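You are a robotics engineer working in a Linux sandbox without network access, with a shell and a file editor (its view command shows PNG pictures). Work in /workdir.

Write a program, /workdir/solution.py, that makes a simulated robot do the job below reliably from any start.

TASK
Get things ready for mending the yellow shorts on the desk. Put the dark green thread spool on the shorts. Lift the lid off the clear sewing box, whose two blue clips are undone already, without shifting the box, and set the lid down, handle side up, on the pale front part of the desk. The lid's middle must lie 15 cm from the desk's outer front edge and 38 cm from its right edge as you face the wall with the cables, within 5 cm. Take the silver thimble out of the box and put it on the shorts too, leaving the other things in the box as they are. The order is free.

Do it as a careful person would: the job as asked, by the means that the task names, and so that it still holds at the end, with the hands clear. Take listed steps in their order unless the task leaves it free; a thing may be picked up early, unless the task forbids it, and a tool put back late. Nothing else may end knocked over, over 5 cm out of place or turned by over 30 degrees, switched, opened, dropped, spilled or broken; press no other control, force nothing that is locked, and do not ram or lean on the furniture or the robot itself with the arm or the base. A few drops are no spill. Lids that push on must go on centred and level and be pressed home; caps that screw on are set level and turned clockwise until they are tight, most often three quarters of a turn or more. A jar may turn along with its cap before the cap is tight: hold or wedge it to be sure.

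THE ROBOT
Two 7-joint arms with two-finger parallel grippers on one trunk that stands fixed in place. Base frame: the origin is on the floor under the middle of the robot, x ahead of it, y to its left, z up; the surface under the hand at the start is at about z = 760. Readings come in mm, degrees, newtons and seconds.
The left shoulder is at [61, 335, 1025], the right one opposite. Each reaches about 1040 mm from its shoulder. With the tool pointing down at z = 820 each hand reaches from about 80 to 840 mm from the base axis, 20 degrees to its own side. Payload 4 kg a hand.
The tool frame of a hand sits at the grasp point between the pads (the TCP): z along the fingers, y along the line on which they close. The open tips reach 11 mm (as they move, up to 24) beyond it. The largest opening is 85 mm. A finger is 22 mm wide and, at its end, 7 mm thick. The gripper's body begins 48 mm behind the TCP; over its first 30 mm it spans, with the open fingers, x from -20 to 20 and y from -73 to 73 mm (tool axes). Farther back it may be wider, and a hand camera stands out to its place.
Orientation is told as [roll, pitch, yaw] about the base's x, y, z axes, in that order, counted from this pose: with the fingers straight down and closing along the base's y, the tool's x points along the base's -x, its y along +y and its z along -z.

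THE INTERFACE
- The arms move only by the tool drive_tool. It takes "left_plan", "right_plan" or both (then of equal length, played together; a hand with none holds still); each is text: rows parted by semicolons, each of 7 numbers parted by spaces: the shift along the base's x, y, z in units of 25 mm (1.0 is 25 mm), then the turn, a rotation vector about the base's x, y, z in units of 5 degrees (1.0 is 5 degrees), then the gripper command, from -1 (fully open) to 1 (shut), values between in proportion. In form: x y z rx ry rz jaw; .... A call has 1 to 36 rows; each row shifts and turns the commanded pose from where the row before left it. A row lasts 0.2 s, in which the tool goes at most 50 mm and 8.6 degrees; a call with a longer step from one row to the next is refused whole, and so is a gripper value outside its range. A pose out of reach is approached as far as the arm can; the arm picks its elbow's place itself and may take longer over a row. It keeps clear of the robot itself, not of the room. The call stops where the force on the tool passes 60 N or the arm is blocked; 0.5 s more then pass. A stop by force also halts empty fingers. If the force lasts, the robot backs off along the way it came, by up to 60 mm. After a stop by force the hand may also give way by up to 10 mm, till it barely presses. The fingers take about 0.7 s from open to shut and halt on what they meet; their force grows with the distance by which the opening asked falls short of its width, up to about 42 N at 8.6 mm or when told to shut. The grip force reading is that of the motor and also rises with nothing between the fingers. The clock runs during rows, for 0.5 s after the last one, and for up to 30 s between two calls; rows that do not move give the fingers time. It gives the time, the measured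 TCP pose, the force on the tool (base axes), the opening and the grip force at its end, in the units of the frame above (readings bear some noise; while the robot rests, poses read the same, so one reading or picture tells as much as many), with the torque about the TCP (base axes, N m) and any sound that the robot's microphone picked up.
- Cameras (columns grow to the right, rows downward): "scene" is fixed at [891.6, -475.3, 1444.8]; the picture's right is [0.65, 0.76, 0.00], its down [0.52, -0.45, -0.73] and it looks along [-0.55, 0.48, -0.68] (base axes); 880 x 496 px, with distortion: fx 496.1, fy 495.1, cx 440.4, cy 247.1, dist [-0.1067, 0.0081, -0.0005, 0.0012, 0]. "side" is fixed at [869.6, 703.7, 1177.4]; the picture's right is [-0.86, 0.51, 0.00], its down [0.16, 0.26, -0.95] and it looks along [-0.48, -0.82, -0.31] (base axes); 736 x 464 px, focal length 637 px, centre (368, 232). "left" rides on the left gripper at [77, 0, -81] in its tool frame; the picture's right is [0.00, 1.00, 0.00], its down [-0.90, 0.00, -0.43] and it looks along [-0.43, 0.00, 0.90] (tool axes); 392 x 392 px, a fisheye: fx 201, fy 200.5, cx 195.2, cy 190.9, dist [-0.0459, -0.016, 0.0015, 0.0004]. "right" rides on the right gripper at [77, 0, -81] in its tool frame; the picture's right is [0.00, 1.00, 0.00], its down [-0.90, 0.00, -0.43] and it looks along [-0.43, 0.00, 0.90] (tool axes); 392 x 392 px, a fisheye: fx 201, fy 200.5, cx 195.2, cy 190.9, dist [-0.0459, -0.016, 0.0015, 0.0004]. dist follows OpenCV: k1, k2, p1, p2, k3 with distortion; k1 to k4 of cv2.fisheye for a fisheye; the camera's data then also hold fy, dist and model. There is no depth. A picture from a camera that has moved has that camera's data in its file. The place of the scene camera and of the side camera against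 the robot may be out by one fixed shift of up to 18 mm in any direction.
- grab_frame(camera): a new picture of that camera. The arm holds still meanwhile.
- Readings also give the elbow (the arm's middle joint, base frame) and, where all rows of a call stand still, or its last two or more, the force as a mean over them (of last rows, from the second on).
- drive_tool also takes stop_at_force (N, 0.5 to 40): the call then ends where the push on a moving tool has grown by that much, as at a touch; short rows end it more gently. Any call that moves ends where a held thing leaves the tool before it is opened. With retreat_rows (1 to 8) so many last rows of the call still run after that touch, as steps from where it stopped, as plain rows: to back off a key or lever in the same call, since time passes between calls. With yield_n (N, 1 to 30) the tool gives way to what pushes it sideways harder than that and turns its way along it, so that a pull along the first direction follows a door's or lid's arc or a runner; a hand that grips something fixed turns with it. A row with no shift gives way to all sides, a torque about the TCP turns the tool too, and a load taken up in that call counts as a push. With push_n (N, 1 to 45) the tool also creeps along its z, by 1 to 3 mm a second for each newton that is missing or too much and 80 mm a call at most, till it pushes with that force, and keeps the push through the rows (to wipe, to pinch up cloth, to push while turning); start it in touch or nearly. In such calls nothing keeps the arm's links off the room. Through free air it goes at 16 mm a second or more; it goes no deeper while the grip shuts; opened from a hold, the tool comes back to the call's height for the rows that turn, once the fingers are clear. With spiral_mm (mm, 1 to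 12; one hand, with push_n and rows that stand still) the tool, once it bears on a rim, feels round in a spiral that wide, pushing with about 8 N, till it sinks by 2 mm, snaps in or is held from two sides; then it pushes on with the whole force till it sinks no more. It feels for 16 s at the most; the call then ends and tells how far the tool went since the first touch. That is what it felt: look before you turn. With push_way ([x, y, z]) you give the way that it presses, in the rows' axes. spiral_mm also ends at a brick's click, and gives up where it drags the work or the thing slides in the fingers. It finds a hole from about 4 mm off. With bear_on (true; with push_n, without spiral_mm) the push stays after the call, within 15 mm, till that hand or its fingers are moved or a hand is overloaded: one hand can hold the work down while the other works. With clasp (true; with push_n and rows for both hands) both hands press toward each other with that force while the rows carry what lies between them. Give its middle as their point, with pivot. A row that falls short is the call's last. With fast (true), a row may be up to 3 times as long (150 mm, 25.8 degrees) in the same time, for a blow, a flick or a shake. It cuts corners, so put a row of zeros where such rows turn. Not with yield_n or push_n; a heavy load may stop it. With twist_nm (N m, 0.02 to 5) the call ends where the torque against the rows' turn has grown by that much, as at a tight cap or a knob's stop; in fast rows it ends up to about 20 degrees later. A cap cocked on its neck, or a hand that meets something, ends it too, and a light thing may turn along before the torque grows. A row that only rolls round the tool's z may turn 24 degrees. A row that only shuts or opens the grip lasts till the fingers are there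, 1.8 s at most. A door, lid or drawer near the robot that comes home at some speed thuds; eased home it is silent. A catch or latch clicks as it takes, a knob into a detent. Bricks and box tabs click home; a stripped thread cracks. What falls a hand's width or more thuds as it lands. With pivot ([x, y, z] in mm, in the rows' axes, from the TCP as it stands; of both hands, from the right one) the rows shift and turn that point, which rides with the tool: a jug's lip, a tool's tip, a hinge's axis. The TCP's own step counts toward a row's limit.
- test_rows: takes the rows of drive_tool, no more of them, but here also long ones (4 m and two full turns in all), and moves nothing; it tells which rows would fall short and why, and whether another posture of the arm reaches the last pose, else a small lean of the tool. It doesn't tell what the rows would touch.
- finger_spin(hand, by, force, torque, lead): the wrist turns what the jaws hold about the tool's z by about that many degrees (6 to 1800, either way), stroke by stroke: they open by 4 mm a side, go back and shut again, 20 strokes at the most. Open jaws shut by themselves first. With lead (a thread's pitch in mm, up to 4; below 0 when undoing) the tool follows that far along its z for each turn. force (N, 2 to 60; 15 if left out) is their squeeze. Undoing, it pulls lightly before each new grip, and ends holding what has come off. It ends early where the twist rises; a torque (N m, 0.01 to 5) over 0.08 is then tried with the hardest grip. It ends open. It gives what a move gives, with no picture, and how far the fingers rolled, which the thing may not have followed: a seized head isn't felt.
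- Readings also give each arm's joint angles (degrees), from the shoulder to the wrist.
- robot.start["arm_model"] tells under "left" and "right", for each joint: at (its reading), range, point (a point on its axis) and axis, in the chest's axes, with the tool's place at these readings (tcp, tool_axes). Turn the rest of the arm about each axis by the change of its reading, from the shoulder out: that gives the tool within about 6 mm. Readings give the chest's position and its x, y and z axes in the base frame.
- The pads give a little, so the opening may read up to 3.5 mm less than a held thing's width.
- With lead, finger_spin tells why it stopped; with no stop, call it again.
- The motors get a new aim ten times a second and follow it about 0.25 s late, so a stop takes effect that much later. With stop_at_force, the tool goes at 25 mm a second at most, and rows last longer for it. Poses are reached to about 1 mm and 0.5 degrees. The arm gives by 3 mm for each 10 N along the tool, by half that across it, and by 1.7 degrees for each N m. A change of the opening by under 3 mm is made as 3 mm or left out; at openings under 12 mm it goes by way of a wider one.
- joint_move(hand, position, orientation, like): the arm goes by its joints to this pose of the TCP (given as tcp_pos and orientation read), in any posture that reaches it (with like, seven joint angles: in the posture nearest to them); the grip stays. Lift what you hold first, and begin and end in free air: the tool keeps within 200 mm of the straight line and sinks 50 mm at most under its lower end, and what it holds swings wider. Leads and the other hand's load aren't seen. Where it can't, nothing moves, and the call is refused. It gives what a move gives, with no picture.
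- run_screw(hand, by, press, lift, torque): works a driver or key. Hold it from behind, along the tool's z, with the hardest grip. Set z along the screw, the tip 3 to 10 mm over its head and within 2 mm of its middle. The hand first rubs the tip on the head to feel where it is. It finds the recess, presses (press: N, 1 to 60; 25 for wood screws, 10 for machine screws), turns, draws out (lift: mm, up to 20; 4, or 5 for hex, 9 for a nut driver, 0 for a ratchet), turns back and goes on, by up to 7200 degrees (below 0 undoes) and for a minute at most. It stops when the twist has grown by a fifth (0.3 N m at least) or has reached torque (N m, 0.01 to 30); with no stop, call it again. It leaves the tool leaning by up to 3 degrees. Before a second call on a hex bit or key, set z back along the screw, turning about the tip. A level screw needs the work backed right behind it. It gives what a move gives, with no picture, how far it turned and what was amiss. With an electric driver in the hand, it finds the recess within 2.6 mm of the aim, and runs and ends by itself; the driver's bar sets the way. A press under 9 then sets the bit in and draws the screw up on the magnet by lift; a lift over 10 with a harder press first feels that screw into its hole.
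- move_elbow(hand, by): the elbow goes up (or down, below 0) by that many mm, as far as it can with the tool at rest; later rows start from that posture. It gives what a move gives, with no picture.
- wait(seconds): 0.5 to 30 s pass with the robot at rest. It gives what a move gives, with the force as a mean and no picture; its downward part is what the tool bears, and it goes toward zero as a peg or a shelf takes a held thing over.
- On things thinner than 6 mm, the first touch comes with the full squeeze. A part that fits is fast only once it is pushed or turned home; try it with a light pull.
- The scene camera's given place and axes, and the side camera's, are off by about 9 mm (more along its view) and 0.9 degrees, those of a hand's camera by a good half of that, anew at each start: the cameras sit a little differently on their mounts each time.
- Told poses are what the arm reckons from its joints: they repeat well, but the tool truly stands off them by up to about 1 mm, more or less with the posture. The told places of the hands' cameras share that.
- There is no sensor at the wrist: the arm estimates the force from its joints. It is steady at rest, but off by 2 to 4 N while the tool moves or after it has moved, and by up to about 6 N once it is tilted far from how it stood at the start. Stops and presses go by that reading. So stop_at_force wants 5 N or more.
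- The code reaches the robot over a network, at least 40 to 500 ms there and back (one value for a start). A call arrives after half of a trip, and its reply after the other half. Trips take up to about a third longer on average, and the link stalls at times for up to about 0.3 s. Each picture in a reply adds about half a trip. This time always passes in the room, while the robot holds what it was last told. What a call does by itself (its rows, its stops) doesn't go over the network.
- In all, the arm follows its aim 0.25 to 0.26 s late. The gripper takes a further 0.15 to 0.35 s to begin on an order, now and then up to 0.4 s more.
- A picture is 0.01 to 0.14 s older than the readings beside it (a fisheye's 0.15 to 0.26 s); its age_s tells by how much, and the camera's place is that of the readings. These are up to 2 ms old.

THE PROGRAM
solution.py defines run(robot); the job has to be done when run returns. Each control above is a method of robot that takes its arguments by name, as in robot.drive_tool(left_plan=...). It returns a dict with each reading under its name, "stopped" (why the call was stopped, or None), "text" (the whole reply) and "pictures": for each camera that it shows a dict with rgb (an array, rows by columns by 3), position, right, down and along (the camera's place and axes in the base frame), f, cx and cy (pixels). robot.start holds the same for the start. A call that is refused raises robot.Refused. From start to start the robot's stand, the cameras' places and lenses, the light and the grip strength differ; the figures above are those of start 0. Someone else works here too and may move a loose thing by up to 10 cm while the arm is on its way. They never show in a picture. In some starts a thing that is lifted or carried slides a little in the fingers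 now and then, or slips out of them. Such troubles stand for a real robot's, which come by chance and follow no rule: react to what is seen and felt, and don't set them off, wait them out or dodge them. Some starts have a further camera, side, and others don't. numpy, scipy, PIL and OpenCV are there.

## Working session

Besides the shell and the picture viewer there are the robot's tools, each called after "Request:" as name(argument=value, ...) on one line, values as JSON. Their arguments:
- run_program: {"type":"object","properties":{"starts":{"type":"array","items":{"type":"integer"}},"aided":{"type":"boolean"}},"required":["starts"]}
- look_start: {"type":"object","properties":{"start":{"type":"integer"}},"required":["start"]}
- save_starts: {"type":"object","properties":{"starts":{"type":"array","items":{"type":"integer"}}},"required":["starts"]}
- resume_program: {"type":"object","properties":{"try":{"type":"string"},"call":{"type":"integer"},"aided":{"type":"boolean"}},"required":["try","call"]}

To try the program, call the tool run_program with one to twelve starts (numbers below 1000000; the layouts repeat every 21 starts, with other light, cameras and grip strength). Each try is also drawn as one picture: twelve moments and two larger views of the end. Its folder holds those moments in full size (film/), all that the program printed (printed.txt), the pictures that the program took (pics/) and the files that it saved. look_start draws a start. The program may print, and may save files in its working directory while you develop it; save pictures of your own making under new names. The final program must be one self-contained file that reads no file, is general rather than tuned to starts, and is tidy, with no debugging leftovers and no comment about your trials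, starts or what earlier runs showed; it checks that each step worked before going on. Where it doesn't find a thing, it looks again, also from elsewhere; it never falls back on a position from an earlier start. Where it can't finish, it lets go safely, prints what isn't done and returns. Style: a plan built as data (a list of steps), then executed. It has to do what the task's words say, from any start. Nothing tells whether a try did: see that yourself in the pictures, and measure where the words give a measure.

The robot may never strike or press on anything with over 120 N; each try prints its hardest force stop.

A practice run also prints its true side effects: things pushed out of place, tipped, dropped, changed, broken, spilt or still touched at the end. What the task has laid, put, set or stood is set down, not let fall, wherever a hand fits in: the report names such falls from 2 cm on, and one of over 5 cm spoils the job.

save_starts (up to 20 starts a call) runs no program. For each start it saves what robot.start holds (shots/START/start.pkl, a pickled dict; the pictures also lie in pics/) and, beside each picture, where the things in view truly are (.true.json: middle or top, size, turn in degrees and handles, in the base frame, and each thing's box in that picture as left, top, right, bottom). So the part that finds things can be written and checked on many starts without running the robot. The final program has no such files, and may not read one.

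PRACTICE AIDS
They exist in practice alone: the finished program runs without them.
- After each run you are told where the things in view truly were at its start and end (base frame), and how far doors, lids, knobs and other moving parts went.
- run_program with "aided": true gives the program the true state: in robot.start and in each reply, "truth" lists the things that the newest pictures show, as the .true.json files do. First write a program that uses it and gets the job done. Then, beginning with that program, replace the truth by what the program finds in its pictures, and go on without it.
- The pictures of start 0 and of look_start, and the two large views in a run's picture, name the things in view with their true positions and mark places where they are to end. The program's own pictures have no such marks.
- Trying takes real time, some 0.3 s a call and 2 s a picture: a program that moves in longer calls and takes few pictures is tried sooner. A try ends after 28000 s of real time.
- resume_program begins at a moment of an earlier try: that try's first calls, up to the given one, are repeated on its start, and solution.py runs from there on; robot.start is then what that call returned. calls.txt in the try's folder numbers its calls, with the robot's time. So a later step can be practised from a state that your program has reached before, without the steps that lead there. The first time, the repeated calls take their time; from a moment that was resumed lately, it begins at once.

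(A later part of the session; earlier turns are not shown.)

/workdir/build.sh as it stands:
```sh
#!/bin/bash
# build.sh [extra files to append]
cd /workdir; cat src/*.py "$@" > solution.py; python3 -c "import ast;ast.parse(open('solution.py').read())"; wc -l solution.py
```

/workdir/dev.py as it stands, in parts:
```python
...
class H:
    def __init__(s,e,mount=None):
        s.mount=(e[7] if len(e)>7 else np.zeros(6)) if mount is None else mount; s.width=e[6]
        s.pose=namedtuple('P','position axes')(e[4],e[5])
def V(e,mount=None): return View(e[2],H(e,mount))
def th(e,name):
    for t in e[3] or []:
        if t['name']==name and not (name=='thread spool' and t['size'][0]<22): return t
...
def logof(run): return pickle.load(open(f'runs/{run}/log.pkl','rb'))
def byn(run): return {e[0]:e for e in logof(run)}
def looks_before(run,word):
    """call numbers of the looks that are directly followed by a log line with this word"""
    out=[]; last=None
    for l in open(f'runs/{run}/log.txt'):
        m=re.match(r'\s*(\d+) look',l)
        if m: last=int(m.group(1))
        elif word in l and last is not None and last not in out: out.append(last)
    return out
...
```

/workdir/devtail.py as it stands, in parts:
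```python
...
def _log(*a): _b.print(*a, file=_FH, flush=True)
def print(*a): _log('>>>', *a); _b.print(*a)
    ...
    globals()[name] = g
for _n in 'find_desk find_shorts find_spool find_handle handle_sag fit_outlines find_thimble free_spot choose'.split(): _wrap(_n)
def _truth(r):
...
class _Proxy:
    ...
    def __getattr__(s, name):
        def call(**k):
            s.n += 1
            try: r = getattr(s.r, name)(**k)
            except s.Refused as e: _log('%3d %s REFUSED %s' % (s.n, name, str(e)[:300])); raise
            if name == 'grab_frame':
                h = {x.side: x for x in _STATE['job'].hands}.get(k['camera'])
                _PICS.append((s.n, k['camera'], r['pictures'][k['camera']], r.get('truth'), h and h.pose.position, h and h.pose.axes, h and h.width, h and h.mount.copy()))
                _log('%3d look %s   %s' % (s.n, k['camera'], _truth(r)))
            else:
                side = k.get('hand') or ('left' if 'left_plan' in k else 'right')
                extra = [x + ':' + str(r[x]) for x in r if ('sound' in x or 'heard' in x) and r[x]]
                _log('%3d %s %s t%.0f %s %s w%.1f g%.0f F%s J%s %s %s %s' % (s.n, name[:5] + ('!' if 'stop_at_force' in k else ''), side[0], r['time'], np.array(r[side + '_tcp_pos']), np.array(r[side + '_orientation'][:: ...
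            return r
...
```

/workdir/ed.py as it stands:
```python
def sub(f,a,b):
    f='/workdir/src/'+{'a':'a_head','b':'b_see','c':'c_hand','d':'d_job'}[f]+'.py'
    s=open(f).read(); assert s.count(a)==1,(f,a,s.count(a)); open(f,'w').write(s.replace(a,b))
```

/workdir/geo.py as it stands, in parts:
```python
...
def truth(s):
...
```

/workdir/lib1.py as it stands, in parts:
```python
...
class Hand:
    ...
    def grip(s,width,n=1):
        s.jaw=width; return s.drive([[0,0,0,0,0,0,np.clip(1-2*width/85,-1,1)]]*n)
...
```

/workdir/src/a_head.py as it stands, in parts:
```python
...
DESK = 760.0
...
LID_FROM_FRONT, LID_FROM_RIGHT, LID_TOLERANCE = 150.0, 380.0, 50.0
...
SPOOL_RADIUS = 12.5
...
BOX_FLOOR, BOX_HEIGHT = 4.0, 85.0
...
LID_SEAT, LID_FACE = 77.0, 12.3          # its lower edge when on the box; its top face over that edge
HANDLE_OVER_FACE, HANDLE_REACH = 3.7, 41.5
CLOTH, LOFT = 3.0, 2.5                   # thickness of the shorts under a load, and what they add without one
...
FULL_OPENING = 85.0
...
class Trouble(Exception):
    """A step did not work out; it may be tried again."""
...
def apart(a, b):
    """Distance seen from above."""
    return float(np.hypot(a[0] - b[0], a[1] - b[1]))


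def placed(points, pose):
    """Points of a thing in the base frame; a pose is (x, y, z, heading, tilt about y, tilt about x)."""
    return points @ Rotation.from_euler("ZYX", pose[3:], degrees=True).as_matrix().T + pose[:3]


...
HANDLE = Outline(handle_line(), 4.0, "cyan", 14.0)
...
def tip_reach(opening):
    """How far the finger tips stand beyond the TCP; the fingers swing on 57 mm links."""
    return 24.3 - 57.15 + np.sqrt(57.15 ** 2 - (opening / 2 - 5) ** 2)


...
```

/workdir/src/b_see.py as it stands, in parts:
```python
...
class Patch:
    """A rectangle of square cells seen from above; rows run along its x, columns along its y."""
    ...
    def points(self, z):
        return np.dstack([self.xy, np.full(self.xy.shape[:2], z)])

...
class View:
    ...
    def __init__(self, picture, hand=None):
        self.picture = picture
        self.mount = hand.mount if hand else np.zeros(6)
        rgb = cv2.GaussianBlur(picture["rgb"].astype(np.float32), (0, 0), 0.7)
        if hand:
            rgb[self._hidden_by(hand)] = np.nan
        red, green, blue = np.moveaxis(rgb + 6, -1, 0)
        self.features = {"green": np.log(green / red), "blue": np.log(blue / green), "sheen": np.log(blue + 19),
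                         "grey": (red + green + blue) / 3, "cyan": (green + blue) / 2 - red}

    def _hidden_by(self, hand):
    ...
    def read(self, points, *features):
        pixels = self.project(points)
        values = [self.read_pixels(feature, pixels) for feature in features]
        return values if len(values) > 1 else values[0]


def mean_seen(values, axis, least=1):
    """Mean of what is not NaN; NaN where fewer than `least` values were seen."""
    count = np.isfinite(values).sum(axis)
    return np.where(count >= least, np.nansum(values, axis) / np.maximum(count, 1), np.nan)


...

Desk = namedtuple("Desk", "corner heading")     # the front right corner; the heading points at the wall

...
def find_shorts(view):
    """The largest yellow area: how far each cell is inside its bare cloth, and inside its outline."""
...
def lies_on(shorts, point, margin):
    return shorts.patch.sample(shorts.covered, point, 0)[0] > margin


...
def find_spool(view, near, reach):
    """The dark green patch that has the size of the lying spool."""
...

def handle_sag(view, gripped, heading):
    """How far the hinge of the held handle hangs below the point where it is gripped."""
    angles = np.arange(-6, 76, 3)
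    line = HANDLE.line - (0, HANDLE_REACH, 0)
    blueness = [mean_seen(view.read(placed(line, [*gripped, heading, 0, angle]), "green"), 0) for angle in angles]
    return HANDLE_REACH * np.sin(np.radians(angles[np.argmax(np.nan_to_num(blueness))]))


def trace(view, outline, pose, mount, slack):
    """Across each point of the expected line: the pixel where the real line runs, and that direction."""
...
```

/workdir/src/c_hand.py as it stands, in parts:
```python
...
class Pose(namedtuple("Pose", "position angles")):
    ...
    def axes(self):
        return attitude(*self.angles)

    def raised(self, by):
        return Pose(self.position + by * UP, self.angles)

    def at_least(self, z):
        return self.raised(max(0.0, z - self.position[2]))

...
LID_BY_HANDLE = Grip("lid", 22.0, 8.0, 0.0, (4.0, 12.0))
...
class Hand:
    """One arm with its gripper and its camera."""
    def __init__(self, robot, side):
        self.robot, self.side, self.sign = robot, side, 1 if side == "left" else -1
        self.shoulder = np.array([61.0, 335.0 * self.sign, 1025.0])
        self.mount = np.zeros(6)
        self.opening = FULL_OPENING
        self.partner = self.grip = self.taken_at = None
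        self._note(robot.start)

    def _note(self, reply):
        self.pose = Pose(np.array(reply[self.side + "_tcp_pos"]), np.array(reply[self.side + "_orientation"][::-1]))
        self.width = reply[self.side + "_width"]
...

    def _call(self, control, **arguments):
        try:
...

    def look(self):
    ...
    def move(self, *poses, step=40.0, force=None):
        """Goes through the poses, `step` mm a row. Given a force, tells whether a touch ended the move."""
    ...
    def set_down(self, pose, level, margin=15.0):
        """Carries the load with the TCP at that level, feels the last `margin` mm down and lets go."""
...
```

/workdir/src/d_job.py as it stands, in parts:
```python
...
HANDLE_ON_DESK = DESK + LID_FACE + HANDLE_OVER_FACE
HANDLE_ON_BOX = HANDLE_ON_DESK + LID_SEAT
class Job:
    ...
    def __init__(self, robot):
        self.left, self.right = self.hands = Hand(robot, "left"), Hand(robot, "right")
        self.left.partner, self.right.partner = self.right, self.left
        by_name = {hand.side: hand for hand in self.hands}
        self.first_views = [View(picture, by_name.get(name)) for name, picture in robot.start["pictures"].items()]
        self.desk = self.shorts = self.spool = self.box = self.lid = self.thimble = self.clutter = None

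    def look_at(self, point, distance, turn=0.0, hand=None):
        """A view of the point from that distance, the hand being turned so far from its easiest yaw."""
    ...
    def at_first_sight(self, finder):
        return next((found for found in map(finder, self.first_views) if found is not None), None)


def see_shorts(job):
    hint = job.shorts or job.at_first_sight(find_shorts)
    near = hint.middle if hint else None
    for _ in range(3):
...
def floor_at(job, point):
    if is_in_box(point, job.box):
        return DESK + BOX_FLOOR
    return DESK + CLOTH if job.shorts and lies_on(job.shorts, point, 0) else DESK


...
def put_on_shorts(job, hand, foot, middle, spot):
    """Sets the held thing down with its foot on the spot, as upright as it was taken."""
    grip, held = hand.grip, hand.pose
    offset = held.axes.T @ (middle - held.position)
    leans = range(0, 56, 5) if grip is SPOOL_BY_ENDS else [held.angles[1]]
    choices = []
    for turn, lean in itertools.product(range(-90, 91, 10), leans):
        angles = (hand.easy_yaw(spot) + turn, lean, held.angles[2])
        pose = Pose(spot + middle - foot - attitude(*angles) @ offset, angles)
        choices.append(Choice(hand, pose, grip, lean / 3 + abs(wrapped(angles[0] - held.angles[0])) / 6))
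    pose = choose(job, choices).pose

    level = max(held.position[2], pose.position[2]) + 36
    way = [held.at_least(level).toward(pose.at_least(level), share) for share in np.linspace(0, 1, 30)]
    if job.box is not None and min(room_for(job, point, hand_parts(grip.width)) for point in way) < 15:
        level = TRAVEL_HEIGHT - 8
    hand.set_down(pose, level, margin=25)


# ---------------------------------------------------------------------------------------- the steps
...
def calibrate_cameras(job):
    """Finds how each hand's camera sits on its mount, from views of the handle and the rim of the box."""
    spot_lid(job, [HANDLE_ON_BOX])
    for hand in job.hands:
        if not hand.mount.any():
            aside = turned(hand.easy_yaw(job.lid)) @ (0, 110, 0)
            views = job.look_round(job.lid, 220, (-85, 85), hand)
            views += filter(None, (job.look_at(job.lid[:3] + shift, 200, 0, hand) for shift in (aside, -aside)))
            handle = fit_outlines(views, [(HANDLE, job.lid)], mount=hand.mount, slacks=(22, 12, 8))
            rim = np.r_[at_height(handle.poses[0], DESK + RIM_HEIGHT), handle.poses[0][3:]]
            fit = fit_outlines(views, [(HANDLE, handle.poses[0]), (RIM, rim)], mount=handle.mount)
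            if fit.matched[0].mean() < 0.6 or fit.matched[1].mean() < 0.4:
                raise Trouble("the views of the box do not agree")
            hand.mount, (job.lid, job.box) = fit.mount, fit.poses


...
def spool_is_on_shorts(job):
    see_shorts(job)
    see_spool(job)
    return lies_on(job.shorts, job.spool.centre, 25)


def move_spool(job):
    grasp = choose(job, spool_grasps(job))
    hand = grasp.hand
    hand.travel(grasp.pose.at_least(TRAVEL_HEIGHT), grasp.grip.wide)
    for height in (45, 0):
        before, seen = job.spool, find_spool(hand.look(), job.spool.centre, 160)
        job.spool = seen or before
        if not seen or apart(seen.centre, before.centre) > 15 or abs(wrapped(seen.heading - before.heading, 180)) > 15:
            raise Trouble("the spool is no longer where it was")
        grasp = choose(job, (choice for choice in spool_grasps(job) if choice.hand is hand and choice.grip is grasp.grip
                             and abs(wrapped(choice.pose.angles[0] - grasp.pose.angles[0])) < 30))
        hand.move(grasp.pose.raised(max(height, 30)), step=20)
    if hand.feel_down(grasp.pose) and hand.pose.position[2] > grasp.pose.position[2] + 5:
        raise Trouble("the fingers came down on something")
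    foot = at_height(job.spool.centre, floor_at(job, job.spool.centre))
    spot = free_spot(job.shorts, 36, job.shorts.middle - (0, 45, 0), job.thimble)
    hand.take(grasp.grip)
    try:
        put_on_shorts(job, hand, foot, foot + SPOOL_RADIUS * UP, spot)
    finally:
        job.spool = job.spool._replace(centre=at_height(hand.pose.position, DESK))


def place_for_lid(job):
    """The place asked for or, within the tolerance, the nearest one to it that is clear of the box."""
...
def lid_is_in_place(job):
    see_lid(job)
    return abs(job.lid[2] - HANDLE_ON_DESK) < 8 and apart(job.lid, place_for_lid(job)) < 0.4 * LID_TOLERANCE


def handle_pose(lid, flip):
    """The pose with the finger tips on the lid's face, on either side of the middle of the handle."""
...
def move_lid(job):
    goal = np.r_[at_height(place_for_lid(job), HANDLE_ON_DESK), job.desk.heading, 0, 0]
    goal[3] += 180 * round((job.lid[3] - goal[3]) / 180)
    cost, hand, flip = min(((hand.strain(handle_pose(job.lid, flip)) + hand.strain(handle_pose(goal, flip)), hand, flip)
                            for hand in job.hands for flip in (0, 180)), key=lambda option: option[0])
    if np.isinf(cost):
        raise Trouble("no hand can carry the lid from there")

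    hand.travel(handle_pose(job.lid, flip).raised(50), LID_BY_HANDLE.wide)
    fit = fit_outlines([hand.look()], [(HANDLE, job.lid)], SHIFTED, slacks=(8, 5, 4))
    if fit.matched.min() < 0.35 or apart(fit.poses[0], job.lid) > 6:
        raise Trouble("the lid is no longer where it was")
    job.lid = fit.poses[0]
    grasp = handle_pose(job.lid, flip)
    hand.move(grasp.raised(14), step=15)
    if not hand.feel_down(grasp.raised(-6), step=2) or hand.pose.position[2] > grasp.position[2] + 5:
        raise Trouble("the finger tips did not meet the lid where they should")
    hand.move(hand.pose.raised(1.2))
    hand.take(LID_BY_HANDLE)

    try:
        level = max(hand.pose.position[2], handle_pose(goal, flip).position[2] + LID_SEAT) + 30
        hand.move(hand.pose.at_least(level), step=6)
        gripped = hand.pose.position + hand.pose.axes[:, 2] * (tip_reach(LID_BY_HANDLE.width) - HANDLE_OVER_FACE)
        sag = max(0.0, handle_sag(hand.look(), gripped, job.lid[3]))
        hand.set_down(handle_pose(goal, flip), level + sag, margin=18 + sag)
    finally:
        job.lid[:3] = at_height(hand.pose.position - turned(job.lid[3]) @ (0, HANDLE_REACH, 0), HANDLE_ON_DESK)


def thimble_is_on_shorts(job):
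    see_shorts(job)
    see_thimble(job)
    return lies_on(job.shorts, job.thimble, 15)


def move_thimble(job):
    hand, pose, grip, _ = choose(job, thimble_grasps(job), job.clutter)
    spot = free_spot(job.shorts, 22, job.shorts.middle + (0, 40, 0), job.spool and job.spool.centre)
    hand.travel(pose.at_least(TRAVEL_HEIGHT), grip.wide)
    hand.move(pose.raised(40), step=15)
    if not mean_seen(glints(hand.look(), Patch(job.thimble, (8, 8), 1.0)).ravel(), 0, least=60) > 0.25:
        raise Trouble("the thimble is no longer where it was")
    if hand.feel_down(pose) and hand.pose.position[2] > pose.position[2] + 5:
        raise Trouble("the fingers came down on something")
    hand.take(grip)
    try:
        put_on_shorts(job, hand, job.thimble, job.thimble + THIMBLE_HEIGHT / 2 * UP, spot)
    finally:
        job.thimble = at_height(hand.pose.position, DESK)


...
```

```bash
cd /workdir && cat > e1.py <<'EOF'
from ed import sub
sub('b','''        if hand:
            rgb[self._hidden_by(hand)] = np.nan
''','''        if hand:
            rgb *= hand.gains
            rgb[self._hidden_by(hand)] = np.nan
''')
sub('b','''Desk = namedtuple("Desk", "corner heading")''','''def white_balance(views, box):
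    """Factors for red, green and blue that give the pale desk beside the box its usual look."""
    patch = Patch(box, (90, 280), 5, box[3])
    beside = patch.points(DESK)[:, np.abs(patch.y) > 180].reshape(-1, 3)
    colours = np.hstack([view.read(beside, "green", "blue", "grey") for view in views])
    pale = colours[:, colours[1] > -0.45]
    if pale.shape[1] < 200:
        raise Trouble("too little of the pale desk is in view")
    green, blue, grey = np.median(pale, axis=1)
    return np.exp([green + 0.01, 0, -0.06 - blue]) * 112 / grey


Desk = namedtuple("Desk", "corner heading")''')
sub('c','''        self.mount = np.zeros(6)
''','''        self.mount, self.gains = np.zeros(6), np.ones(3)
''')
sub('d','''            hand.mount, (job.lid, job.box) = fit.mount, fit.poses
''','''            job.lid, job.box = fit.poses
            hand.gains, hand.mount = white_balance(views, job.box), fit.mount
''')
sub('d','''    """Finds how each hand's camera sits on its mount, from views of the handle and the rim of the box."""''',
'''    """Finds how each hand's camera sits on its mount and how it tints, from views of the closed box."""''')
sub('b','''def handle_sag(view, gripped, heading):
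    """How far the hinge of the held handle hangs below the point where it is gripped."""
    angles = np.arange(-6, 76, 3)
    line = HANDLE.line - (0, HANDLE_REACH, 0)
    blueness = [mean_seen(view.read(placed(line, [*gripped, heading, 0, angle]), "green"), 0) for angle in angles]
    return HANDLE_REACH * np.sin(np.radians(angles[np.argmax(np.nan_to_num(blueness))]))


''','')
sub('d','''        level = max(hand.pose.position[2], handle_pose(goal, flip).position[2] + LID_SEAT) + 30
        hand.move(hand.pose.at_least(level), step=6)
        gripped = hand.pose.position + hand.pose.axes[:, 2] * (tip_reach(LID_BY_HANDLE.width) - HANDLE_OVER_FACE)
        sag = max(0.0, handle_sag(hand.look(), gripped, job.lid[3]))
        hand.set_down(handle_pose(goal, flip), level + sag, margin=18 + sag)
''','''        hand.move(hand.pose.raised(20), step=5)
        hand.set_down(handle_pose(goal, flip), HANDLE_ON_BOX + 20 + HANDLE_REACH + 18, margin=HANDLE_REACH + 5)
''')
EOF
python3 e1.py; sed -i 's/find_handle handle_sag/find_handle white_balance/; s/h and h.mount.copy()))/h and h.mount.copy(), h and h.gains.copy()))/' devtail.py
sed -i 's/s.width=e\[6\]/s.width=e[6]; s.gains=(e[8] if len(e)>8 else np.ones(3)) if gains is None else gains/; s/def __init__(s,e,mount=None)/def __init__(s,e,mount=None,gains=None)/; s/def V(e,mount=None): return View(e\[2\],H(e,mount))/def V(e,mount=None,gains=None): return View(e[2],H(e,mount,gains))/' dev.py
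cat > t_col2.py <<'EOF'
from dev import *
import warnings; warnings.simplefilter('ignore')
def gains_of(run):
    s=int(run.split('start')[1]); box=np.r_[truth(s%21)['sewing box']['centre'],0,0,0.]
    L=logof(run); out={}
    for cam in ('left','right'):
        es=[e for e in L if e[1]==cam and not e[7].any()][-4:]
        out[cam]=white_balance([V(e,gains=np.ones(3)) for e in es],box)
    return out
GOOD=[r for r in sorted(r.split('/')[1] for r in glob.glob('runs/*/log.txt')) if r>='009' and r[:3]!='010']
if __name__=='__main__':
  np.set_printoptions(precision=2)
  for run in GOOD:
    G=gains_of(run); P=byn(run); res=[]; sp=[]
    for n in looks_before(run,'find_shorts'):
        if P[n][7].any(): r=find_shorts(V(P[n],gains=G[P[n][1]])); res.append(None if r is None else int((r.covered>0).sum()*4/1000))
    for n in looks_before(run,'find_spool'):
        t=th(P[n],'thread spool')
        if t and P[n][7].any():
            v=V(P[n],gains=G[P[n][1]]); r=find_spool(v,t['centre'],160)
            g,b,gr=[np.nanmedian(x) for x in v.read(Patch(t['centre'],(5,12),1).points(DESK+SPOOL_RADIUS),'green','blue','grey')]
            sp.append((None if r is None else round(apart(r.centre,t['centre']),1), round(g,2),round(b,2),int(gr)))
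    print(run[4:],G['left'],G['right'],res,'\n     ',' '.join('%s(%.2f %.2f %d)'%x for x in sp))
EOF
python3 t_col2.py
```

```text
start1 [1.13 1.12 1.11] [1.08 1.09 1.08] [31, 75, 75, 76, 76, 76, 76, 76] 
      1.7(0.56 0.04 40) 1.6(0.62 0.04 35) 1.8(0.65 0.04 32) 2.2(0.66 0.04 30) 0.8(0.65 0.02 35) 0.8(0.71 0.00 27)
start3 [1.44 1.43 1.46] [1.48 1.43 1.46] [None, 74, 77, 77, 77, 77] 
      2.3(0.64 -0.04 47) 0.0(0.57 -0.01 48) 1.5(0.59 -0.02 38) 1.9(0.62 -0.04 34) 0.6(0.74 0.01 30) 0.7(0.75 -0.00 30)
start22 [1.38 1.35 1.34] [1.3  1.33 1.35] [28, 75, 75, 74, 74, 74, 74, 75] 
      2.9(0.62 0.01 41) 0.6(0.67 0.02 35) 1.1(0.67 0.02 30) 0.7(0.66 0.02 29) 0.3(0.69 0.01 32) 0.5(0.75 0.01 28)
start23 [1.17 1.16 1.18] [1.15 1.19 1.24] [41, 77, 77, 73, 77, 76, 77, 76] 
      2.3(0.59 0.01 38) 3.2(0.55 0.01 37) 2.1(0.59 0.01 30) 2.3(0.59 0.00 30) 1.7(0.61 -0.01 37) 1.1(0.56 -0.00 34)
start24 [1.22 1.21 1.19] [1.17 1.13 1.09] [35, 71, 76, 76, 77, 76, 77] 
      2.3(0.66 0.03 30) 0.2(0.57 0.02 38) 1.4(0.65 0.03 21) 1.3(0.62 0.04 20) 0.9(0.69 0.02 28) 0.9(0.70 0.01 30)
start25 [1.32 1.37 1.37] [1.33 1.33 1.33] [53, 77, 75, 77, 76, 76, 76] 
      2.0(0.69 -0.01 27) 1.1(0.62 0.03 31) 0.3(0.71 0.00 24) 0.4(0.66 0.01 24) 0.5(0.72 0.05 28) 0.8(0.73 0.03 32)
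start1001 [1.26 1.21 1.14] [1.3  1.25 1.17] [35, 68, 73, 76, 76, 75, 77] 
      1.2(0.69 0.03 32) 0.9(0.60 0.04 34) 1.1(0.70 0.06 22) 1.4(0.67 0.05 22) 0.1(0.79 0.03 28) 0.4(0.76 0.04 28)
start20002 [1.12 1.16 1.22] [1.24 1.28 1.31] [38, 76, 70, 76, 76, 74, 75, 76] 
      3.5(0.68 0.02 29) 0.7(0.59 0.05 33) 0.4(0.62 0.05 25) 0.9(0.65 0.06 22) 0.9(0.71 -0.01 27) 1.2(0.67 -0.01 31)
start300003 [1.22 1.24 1.24] [0.98 1.01 1.01] [61, 77, 73, 71, 76, 76, 76, 76] 
      1.6(0.59 0.02 33) 0.3(0.51 0.02 40) 0.9(0.55 0.03 31) 1.2(0.56 0.05 26) 0.4(0.64 0.02 34) 1.9(0.71 0.00 24)
start4004 [1.01 1.2  1.33] [1.15 1.15 1.15] [37, 67, 69, 76, 76, 72, 76, 25, None, 77, 76, 76, 76, 76, 25, None, 77, 71, 70] 
      2.1(0.63 0.01 35) 1.3(0.57 0.02 39) 1.1(0.61 0.02 27) 1.1(0.61 0.02 28) 0.6(0.65 0.01 33) 1.7(0.59 0.01 37)
start50005 [1.12 1.06 1.02] [1.08 1.09 1.09] [55, 74, 72, 77, 76, 76, 76] 
      2.0(0.65 0.04 26) 0.4(0.57 0.01 28) 0.6(0.63 0.05 21) 1.5(0.65 0.06 22) 1.0(0.72 0.00 28) 0.6(0.74 0.03 30)
start600006 [1.41 1.39 1.3 ] [1.36 1.33 1.27] [32, 77, 77, 77, 77, 77, 77, 77] 
      1.3(0.65 0.03 38) 0.5(0.66 0.03 31) 0.7(0.65 0.03 28) 1.6(0.67 0.04 28) 0.5(0.77 0.04 28) 0.6(0.74 0.04 30)
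start7007 [1.33 1.36 1.33] [1.2  1.21 1.17] [37, 73, 73, 75, 75, 75, 75] 
      2.7(0.69 0.03 26) 1.6(0.66 0.05 24) 0.5(0.62 0.04 23) 0.8(0.62 0.06 20) 0.9(0.72 0.03 24) 1.0(0.73 0.03 26)
start80008 [1.33 1.33 1.38] [1.8  1.75 1.76] [60, 77, 71, 77, 77, 71, 77, 77] 
      2.9(0.60 -0.03 52) 0.9(0.61 -0.01 47) 0.7(0.66 -0.00 31) 0.8(0.66 -0.00 26) 1.8(0.75 -0.02 22) 1.7(0.70 0.03 24)
```

```bash
cd /workdir && cat > e1.py <<'EOF'
from ed import sub
sub('b','* 112 / grey','* 95 / grey')
sub('d','''        hand.move(hand.pose.raised(20), step=5)
        hand.set_down(handle_pose(goal, flip), HANDLE_ON_BOX + 20 + HANDLE_REACH + 18, margin=HANDLE_REACH + 5)
''','''        end, sag = handle_pose(goal, flip), HANDLE_REACH + 5      # the handle may swing up between the fingers
        hand.move(hand.pose.raised(20), step=5)
        hand.set_down(end, end.position[2] + BOX_HEIGHT + sag + 5, margin=sag)
        job.laid.add("lid")
''')
sub('d','''        self.desk = self.shorts = self.spool = self.box = self.lid = self.thimble = self.clutter = None
''','''        self.desk = self.shorts = self.spool = self.box = self.lid = self.thimble = self.clutter = None
        self.laid = set()       # things that were set down by hand; one that fell into place is taken up again
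''')
sub('d','''    hand.set_down(pose, level, margin=25)
''','''    hand.set_down(pose, level, margin=25)
    job.laid.add(grip.thing)
''')
sub('d','''    return lies_on(job.shorts, job.spool.centre, 25)''','''    return "spool" in job.laid and lies_on(job.shorts, job.spool.centre, 25)''')
sub('d','''    return lies_on(job.shorts, job.thimble, 15)''','''    return "thimble" in job.laid and lies_on(job.shorts, job.thimble, 15)''')
sub('d','''    return abs(job.lid[2] - HANDLE_ON_DESK) < 8 and apart(job.lid, place_for_lid(job)) < 0.4 * LID_TOLERANCE
''','''    return ("lid" in job.laid and abs(job.lid[2] - HANDLE_ON_DESK) < 8
            and apart(job.lid, place_for_lid(job)) < 0.4 * LID_TOLERANCE)
''')
sub('d','''    hand.take(grasp.grip)
''','''    job.take(hand, grasp.grip)
''')
sub('d','''    hand.take(LID_BY_HANDLE)
''','''    job.take(hand, LID_BY_HANDLE)
''')
sub('d','''    hand.take(grip)
''','''    job.take(hand, grip)
''')
sub('d','''        return next((found for found in map(finder, self.first_views) if found is not None), None)
''','''        return next((found for found in map(finder, self.first_views) if found is not None), None)

    def take(self, hand, grip):
        hand.take(grip)
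        self.laid.discard(grip.thing)
''')
sub('d','''    return DESK + CLOTH if job.shorts and lies_on(job.shorts, point, 0) else DESK''','''    return DESK + CLOTH + LOFT if job.shorts and lies_on(job.shorts, point, 0) else DESK''')
EOF
python3 e1.py
cat > faulttail.py <<'EOF'


# ======== development fault injection (not part of the final program) ========
_drive0 = Hand._drive
_FAULT = {}
def _drive(self, rows, **options):
    if 'rng' not in _FAULT:
        _FAULT['rng'] = rng = np.random.default_rng(int(abs(sum(self.robot.start['left_tcp_pos']) * 1000)) + _SEED)
        for thing in _THINGS: _FAULT[thing] = rng.uniform(*_THINGS[thing])
        _log('FAULTS after mm', {k: round(v) for k, v in _FAULT.items() if k != 'rng'})
    thing = self.grip and self.grip.thing
    if thing in _FAULT and len(rows) > 1:
        for k, row in enumerate(rows):
            _FAULT[thing] -= 25 * np.linalg.norm(row[:3])
            if _FAULT[thing] < 0: break
        if _FAULT[thing] < 0:
            del _FAULT[thing]
            shut, wide = 1 - 2 * self.opening / FULL_OPENING, 1 - 2 * min(85, self.width + 9) / FULL_OPENING
            part = (list(rows) + [[0] * 6] * 4)[:k + 4]
            plan = "; ".join(" ".join(f"{v:.4f}" for v in (*row, wide if i >= k - 1 else shut)) for i, row in enumerate(part))
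            _log('FAULT: dropping the', thing)
            self._note(self._call("drive_tool", **{self.side + "_plan": plan}))
            _drive0(self, [[0] * 6])
            return True
    return _drive0(self, rows, **options)
Hand._drive = _drive
EOF
cat > faults.py <<'EOF'
_SEED = 0
_THINGS = {'spool': (15, 200), 'lid': (15, 400), 'thimble': (15, 330)}
EOF
./build.sh devtail.py faulttail.py faults.py
```

```text
1192 solution.py
```

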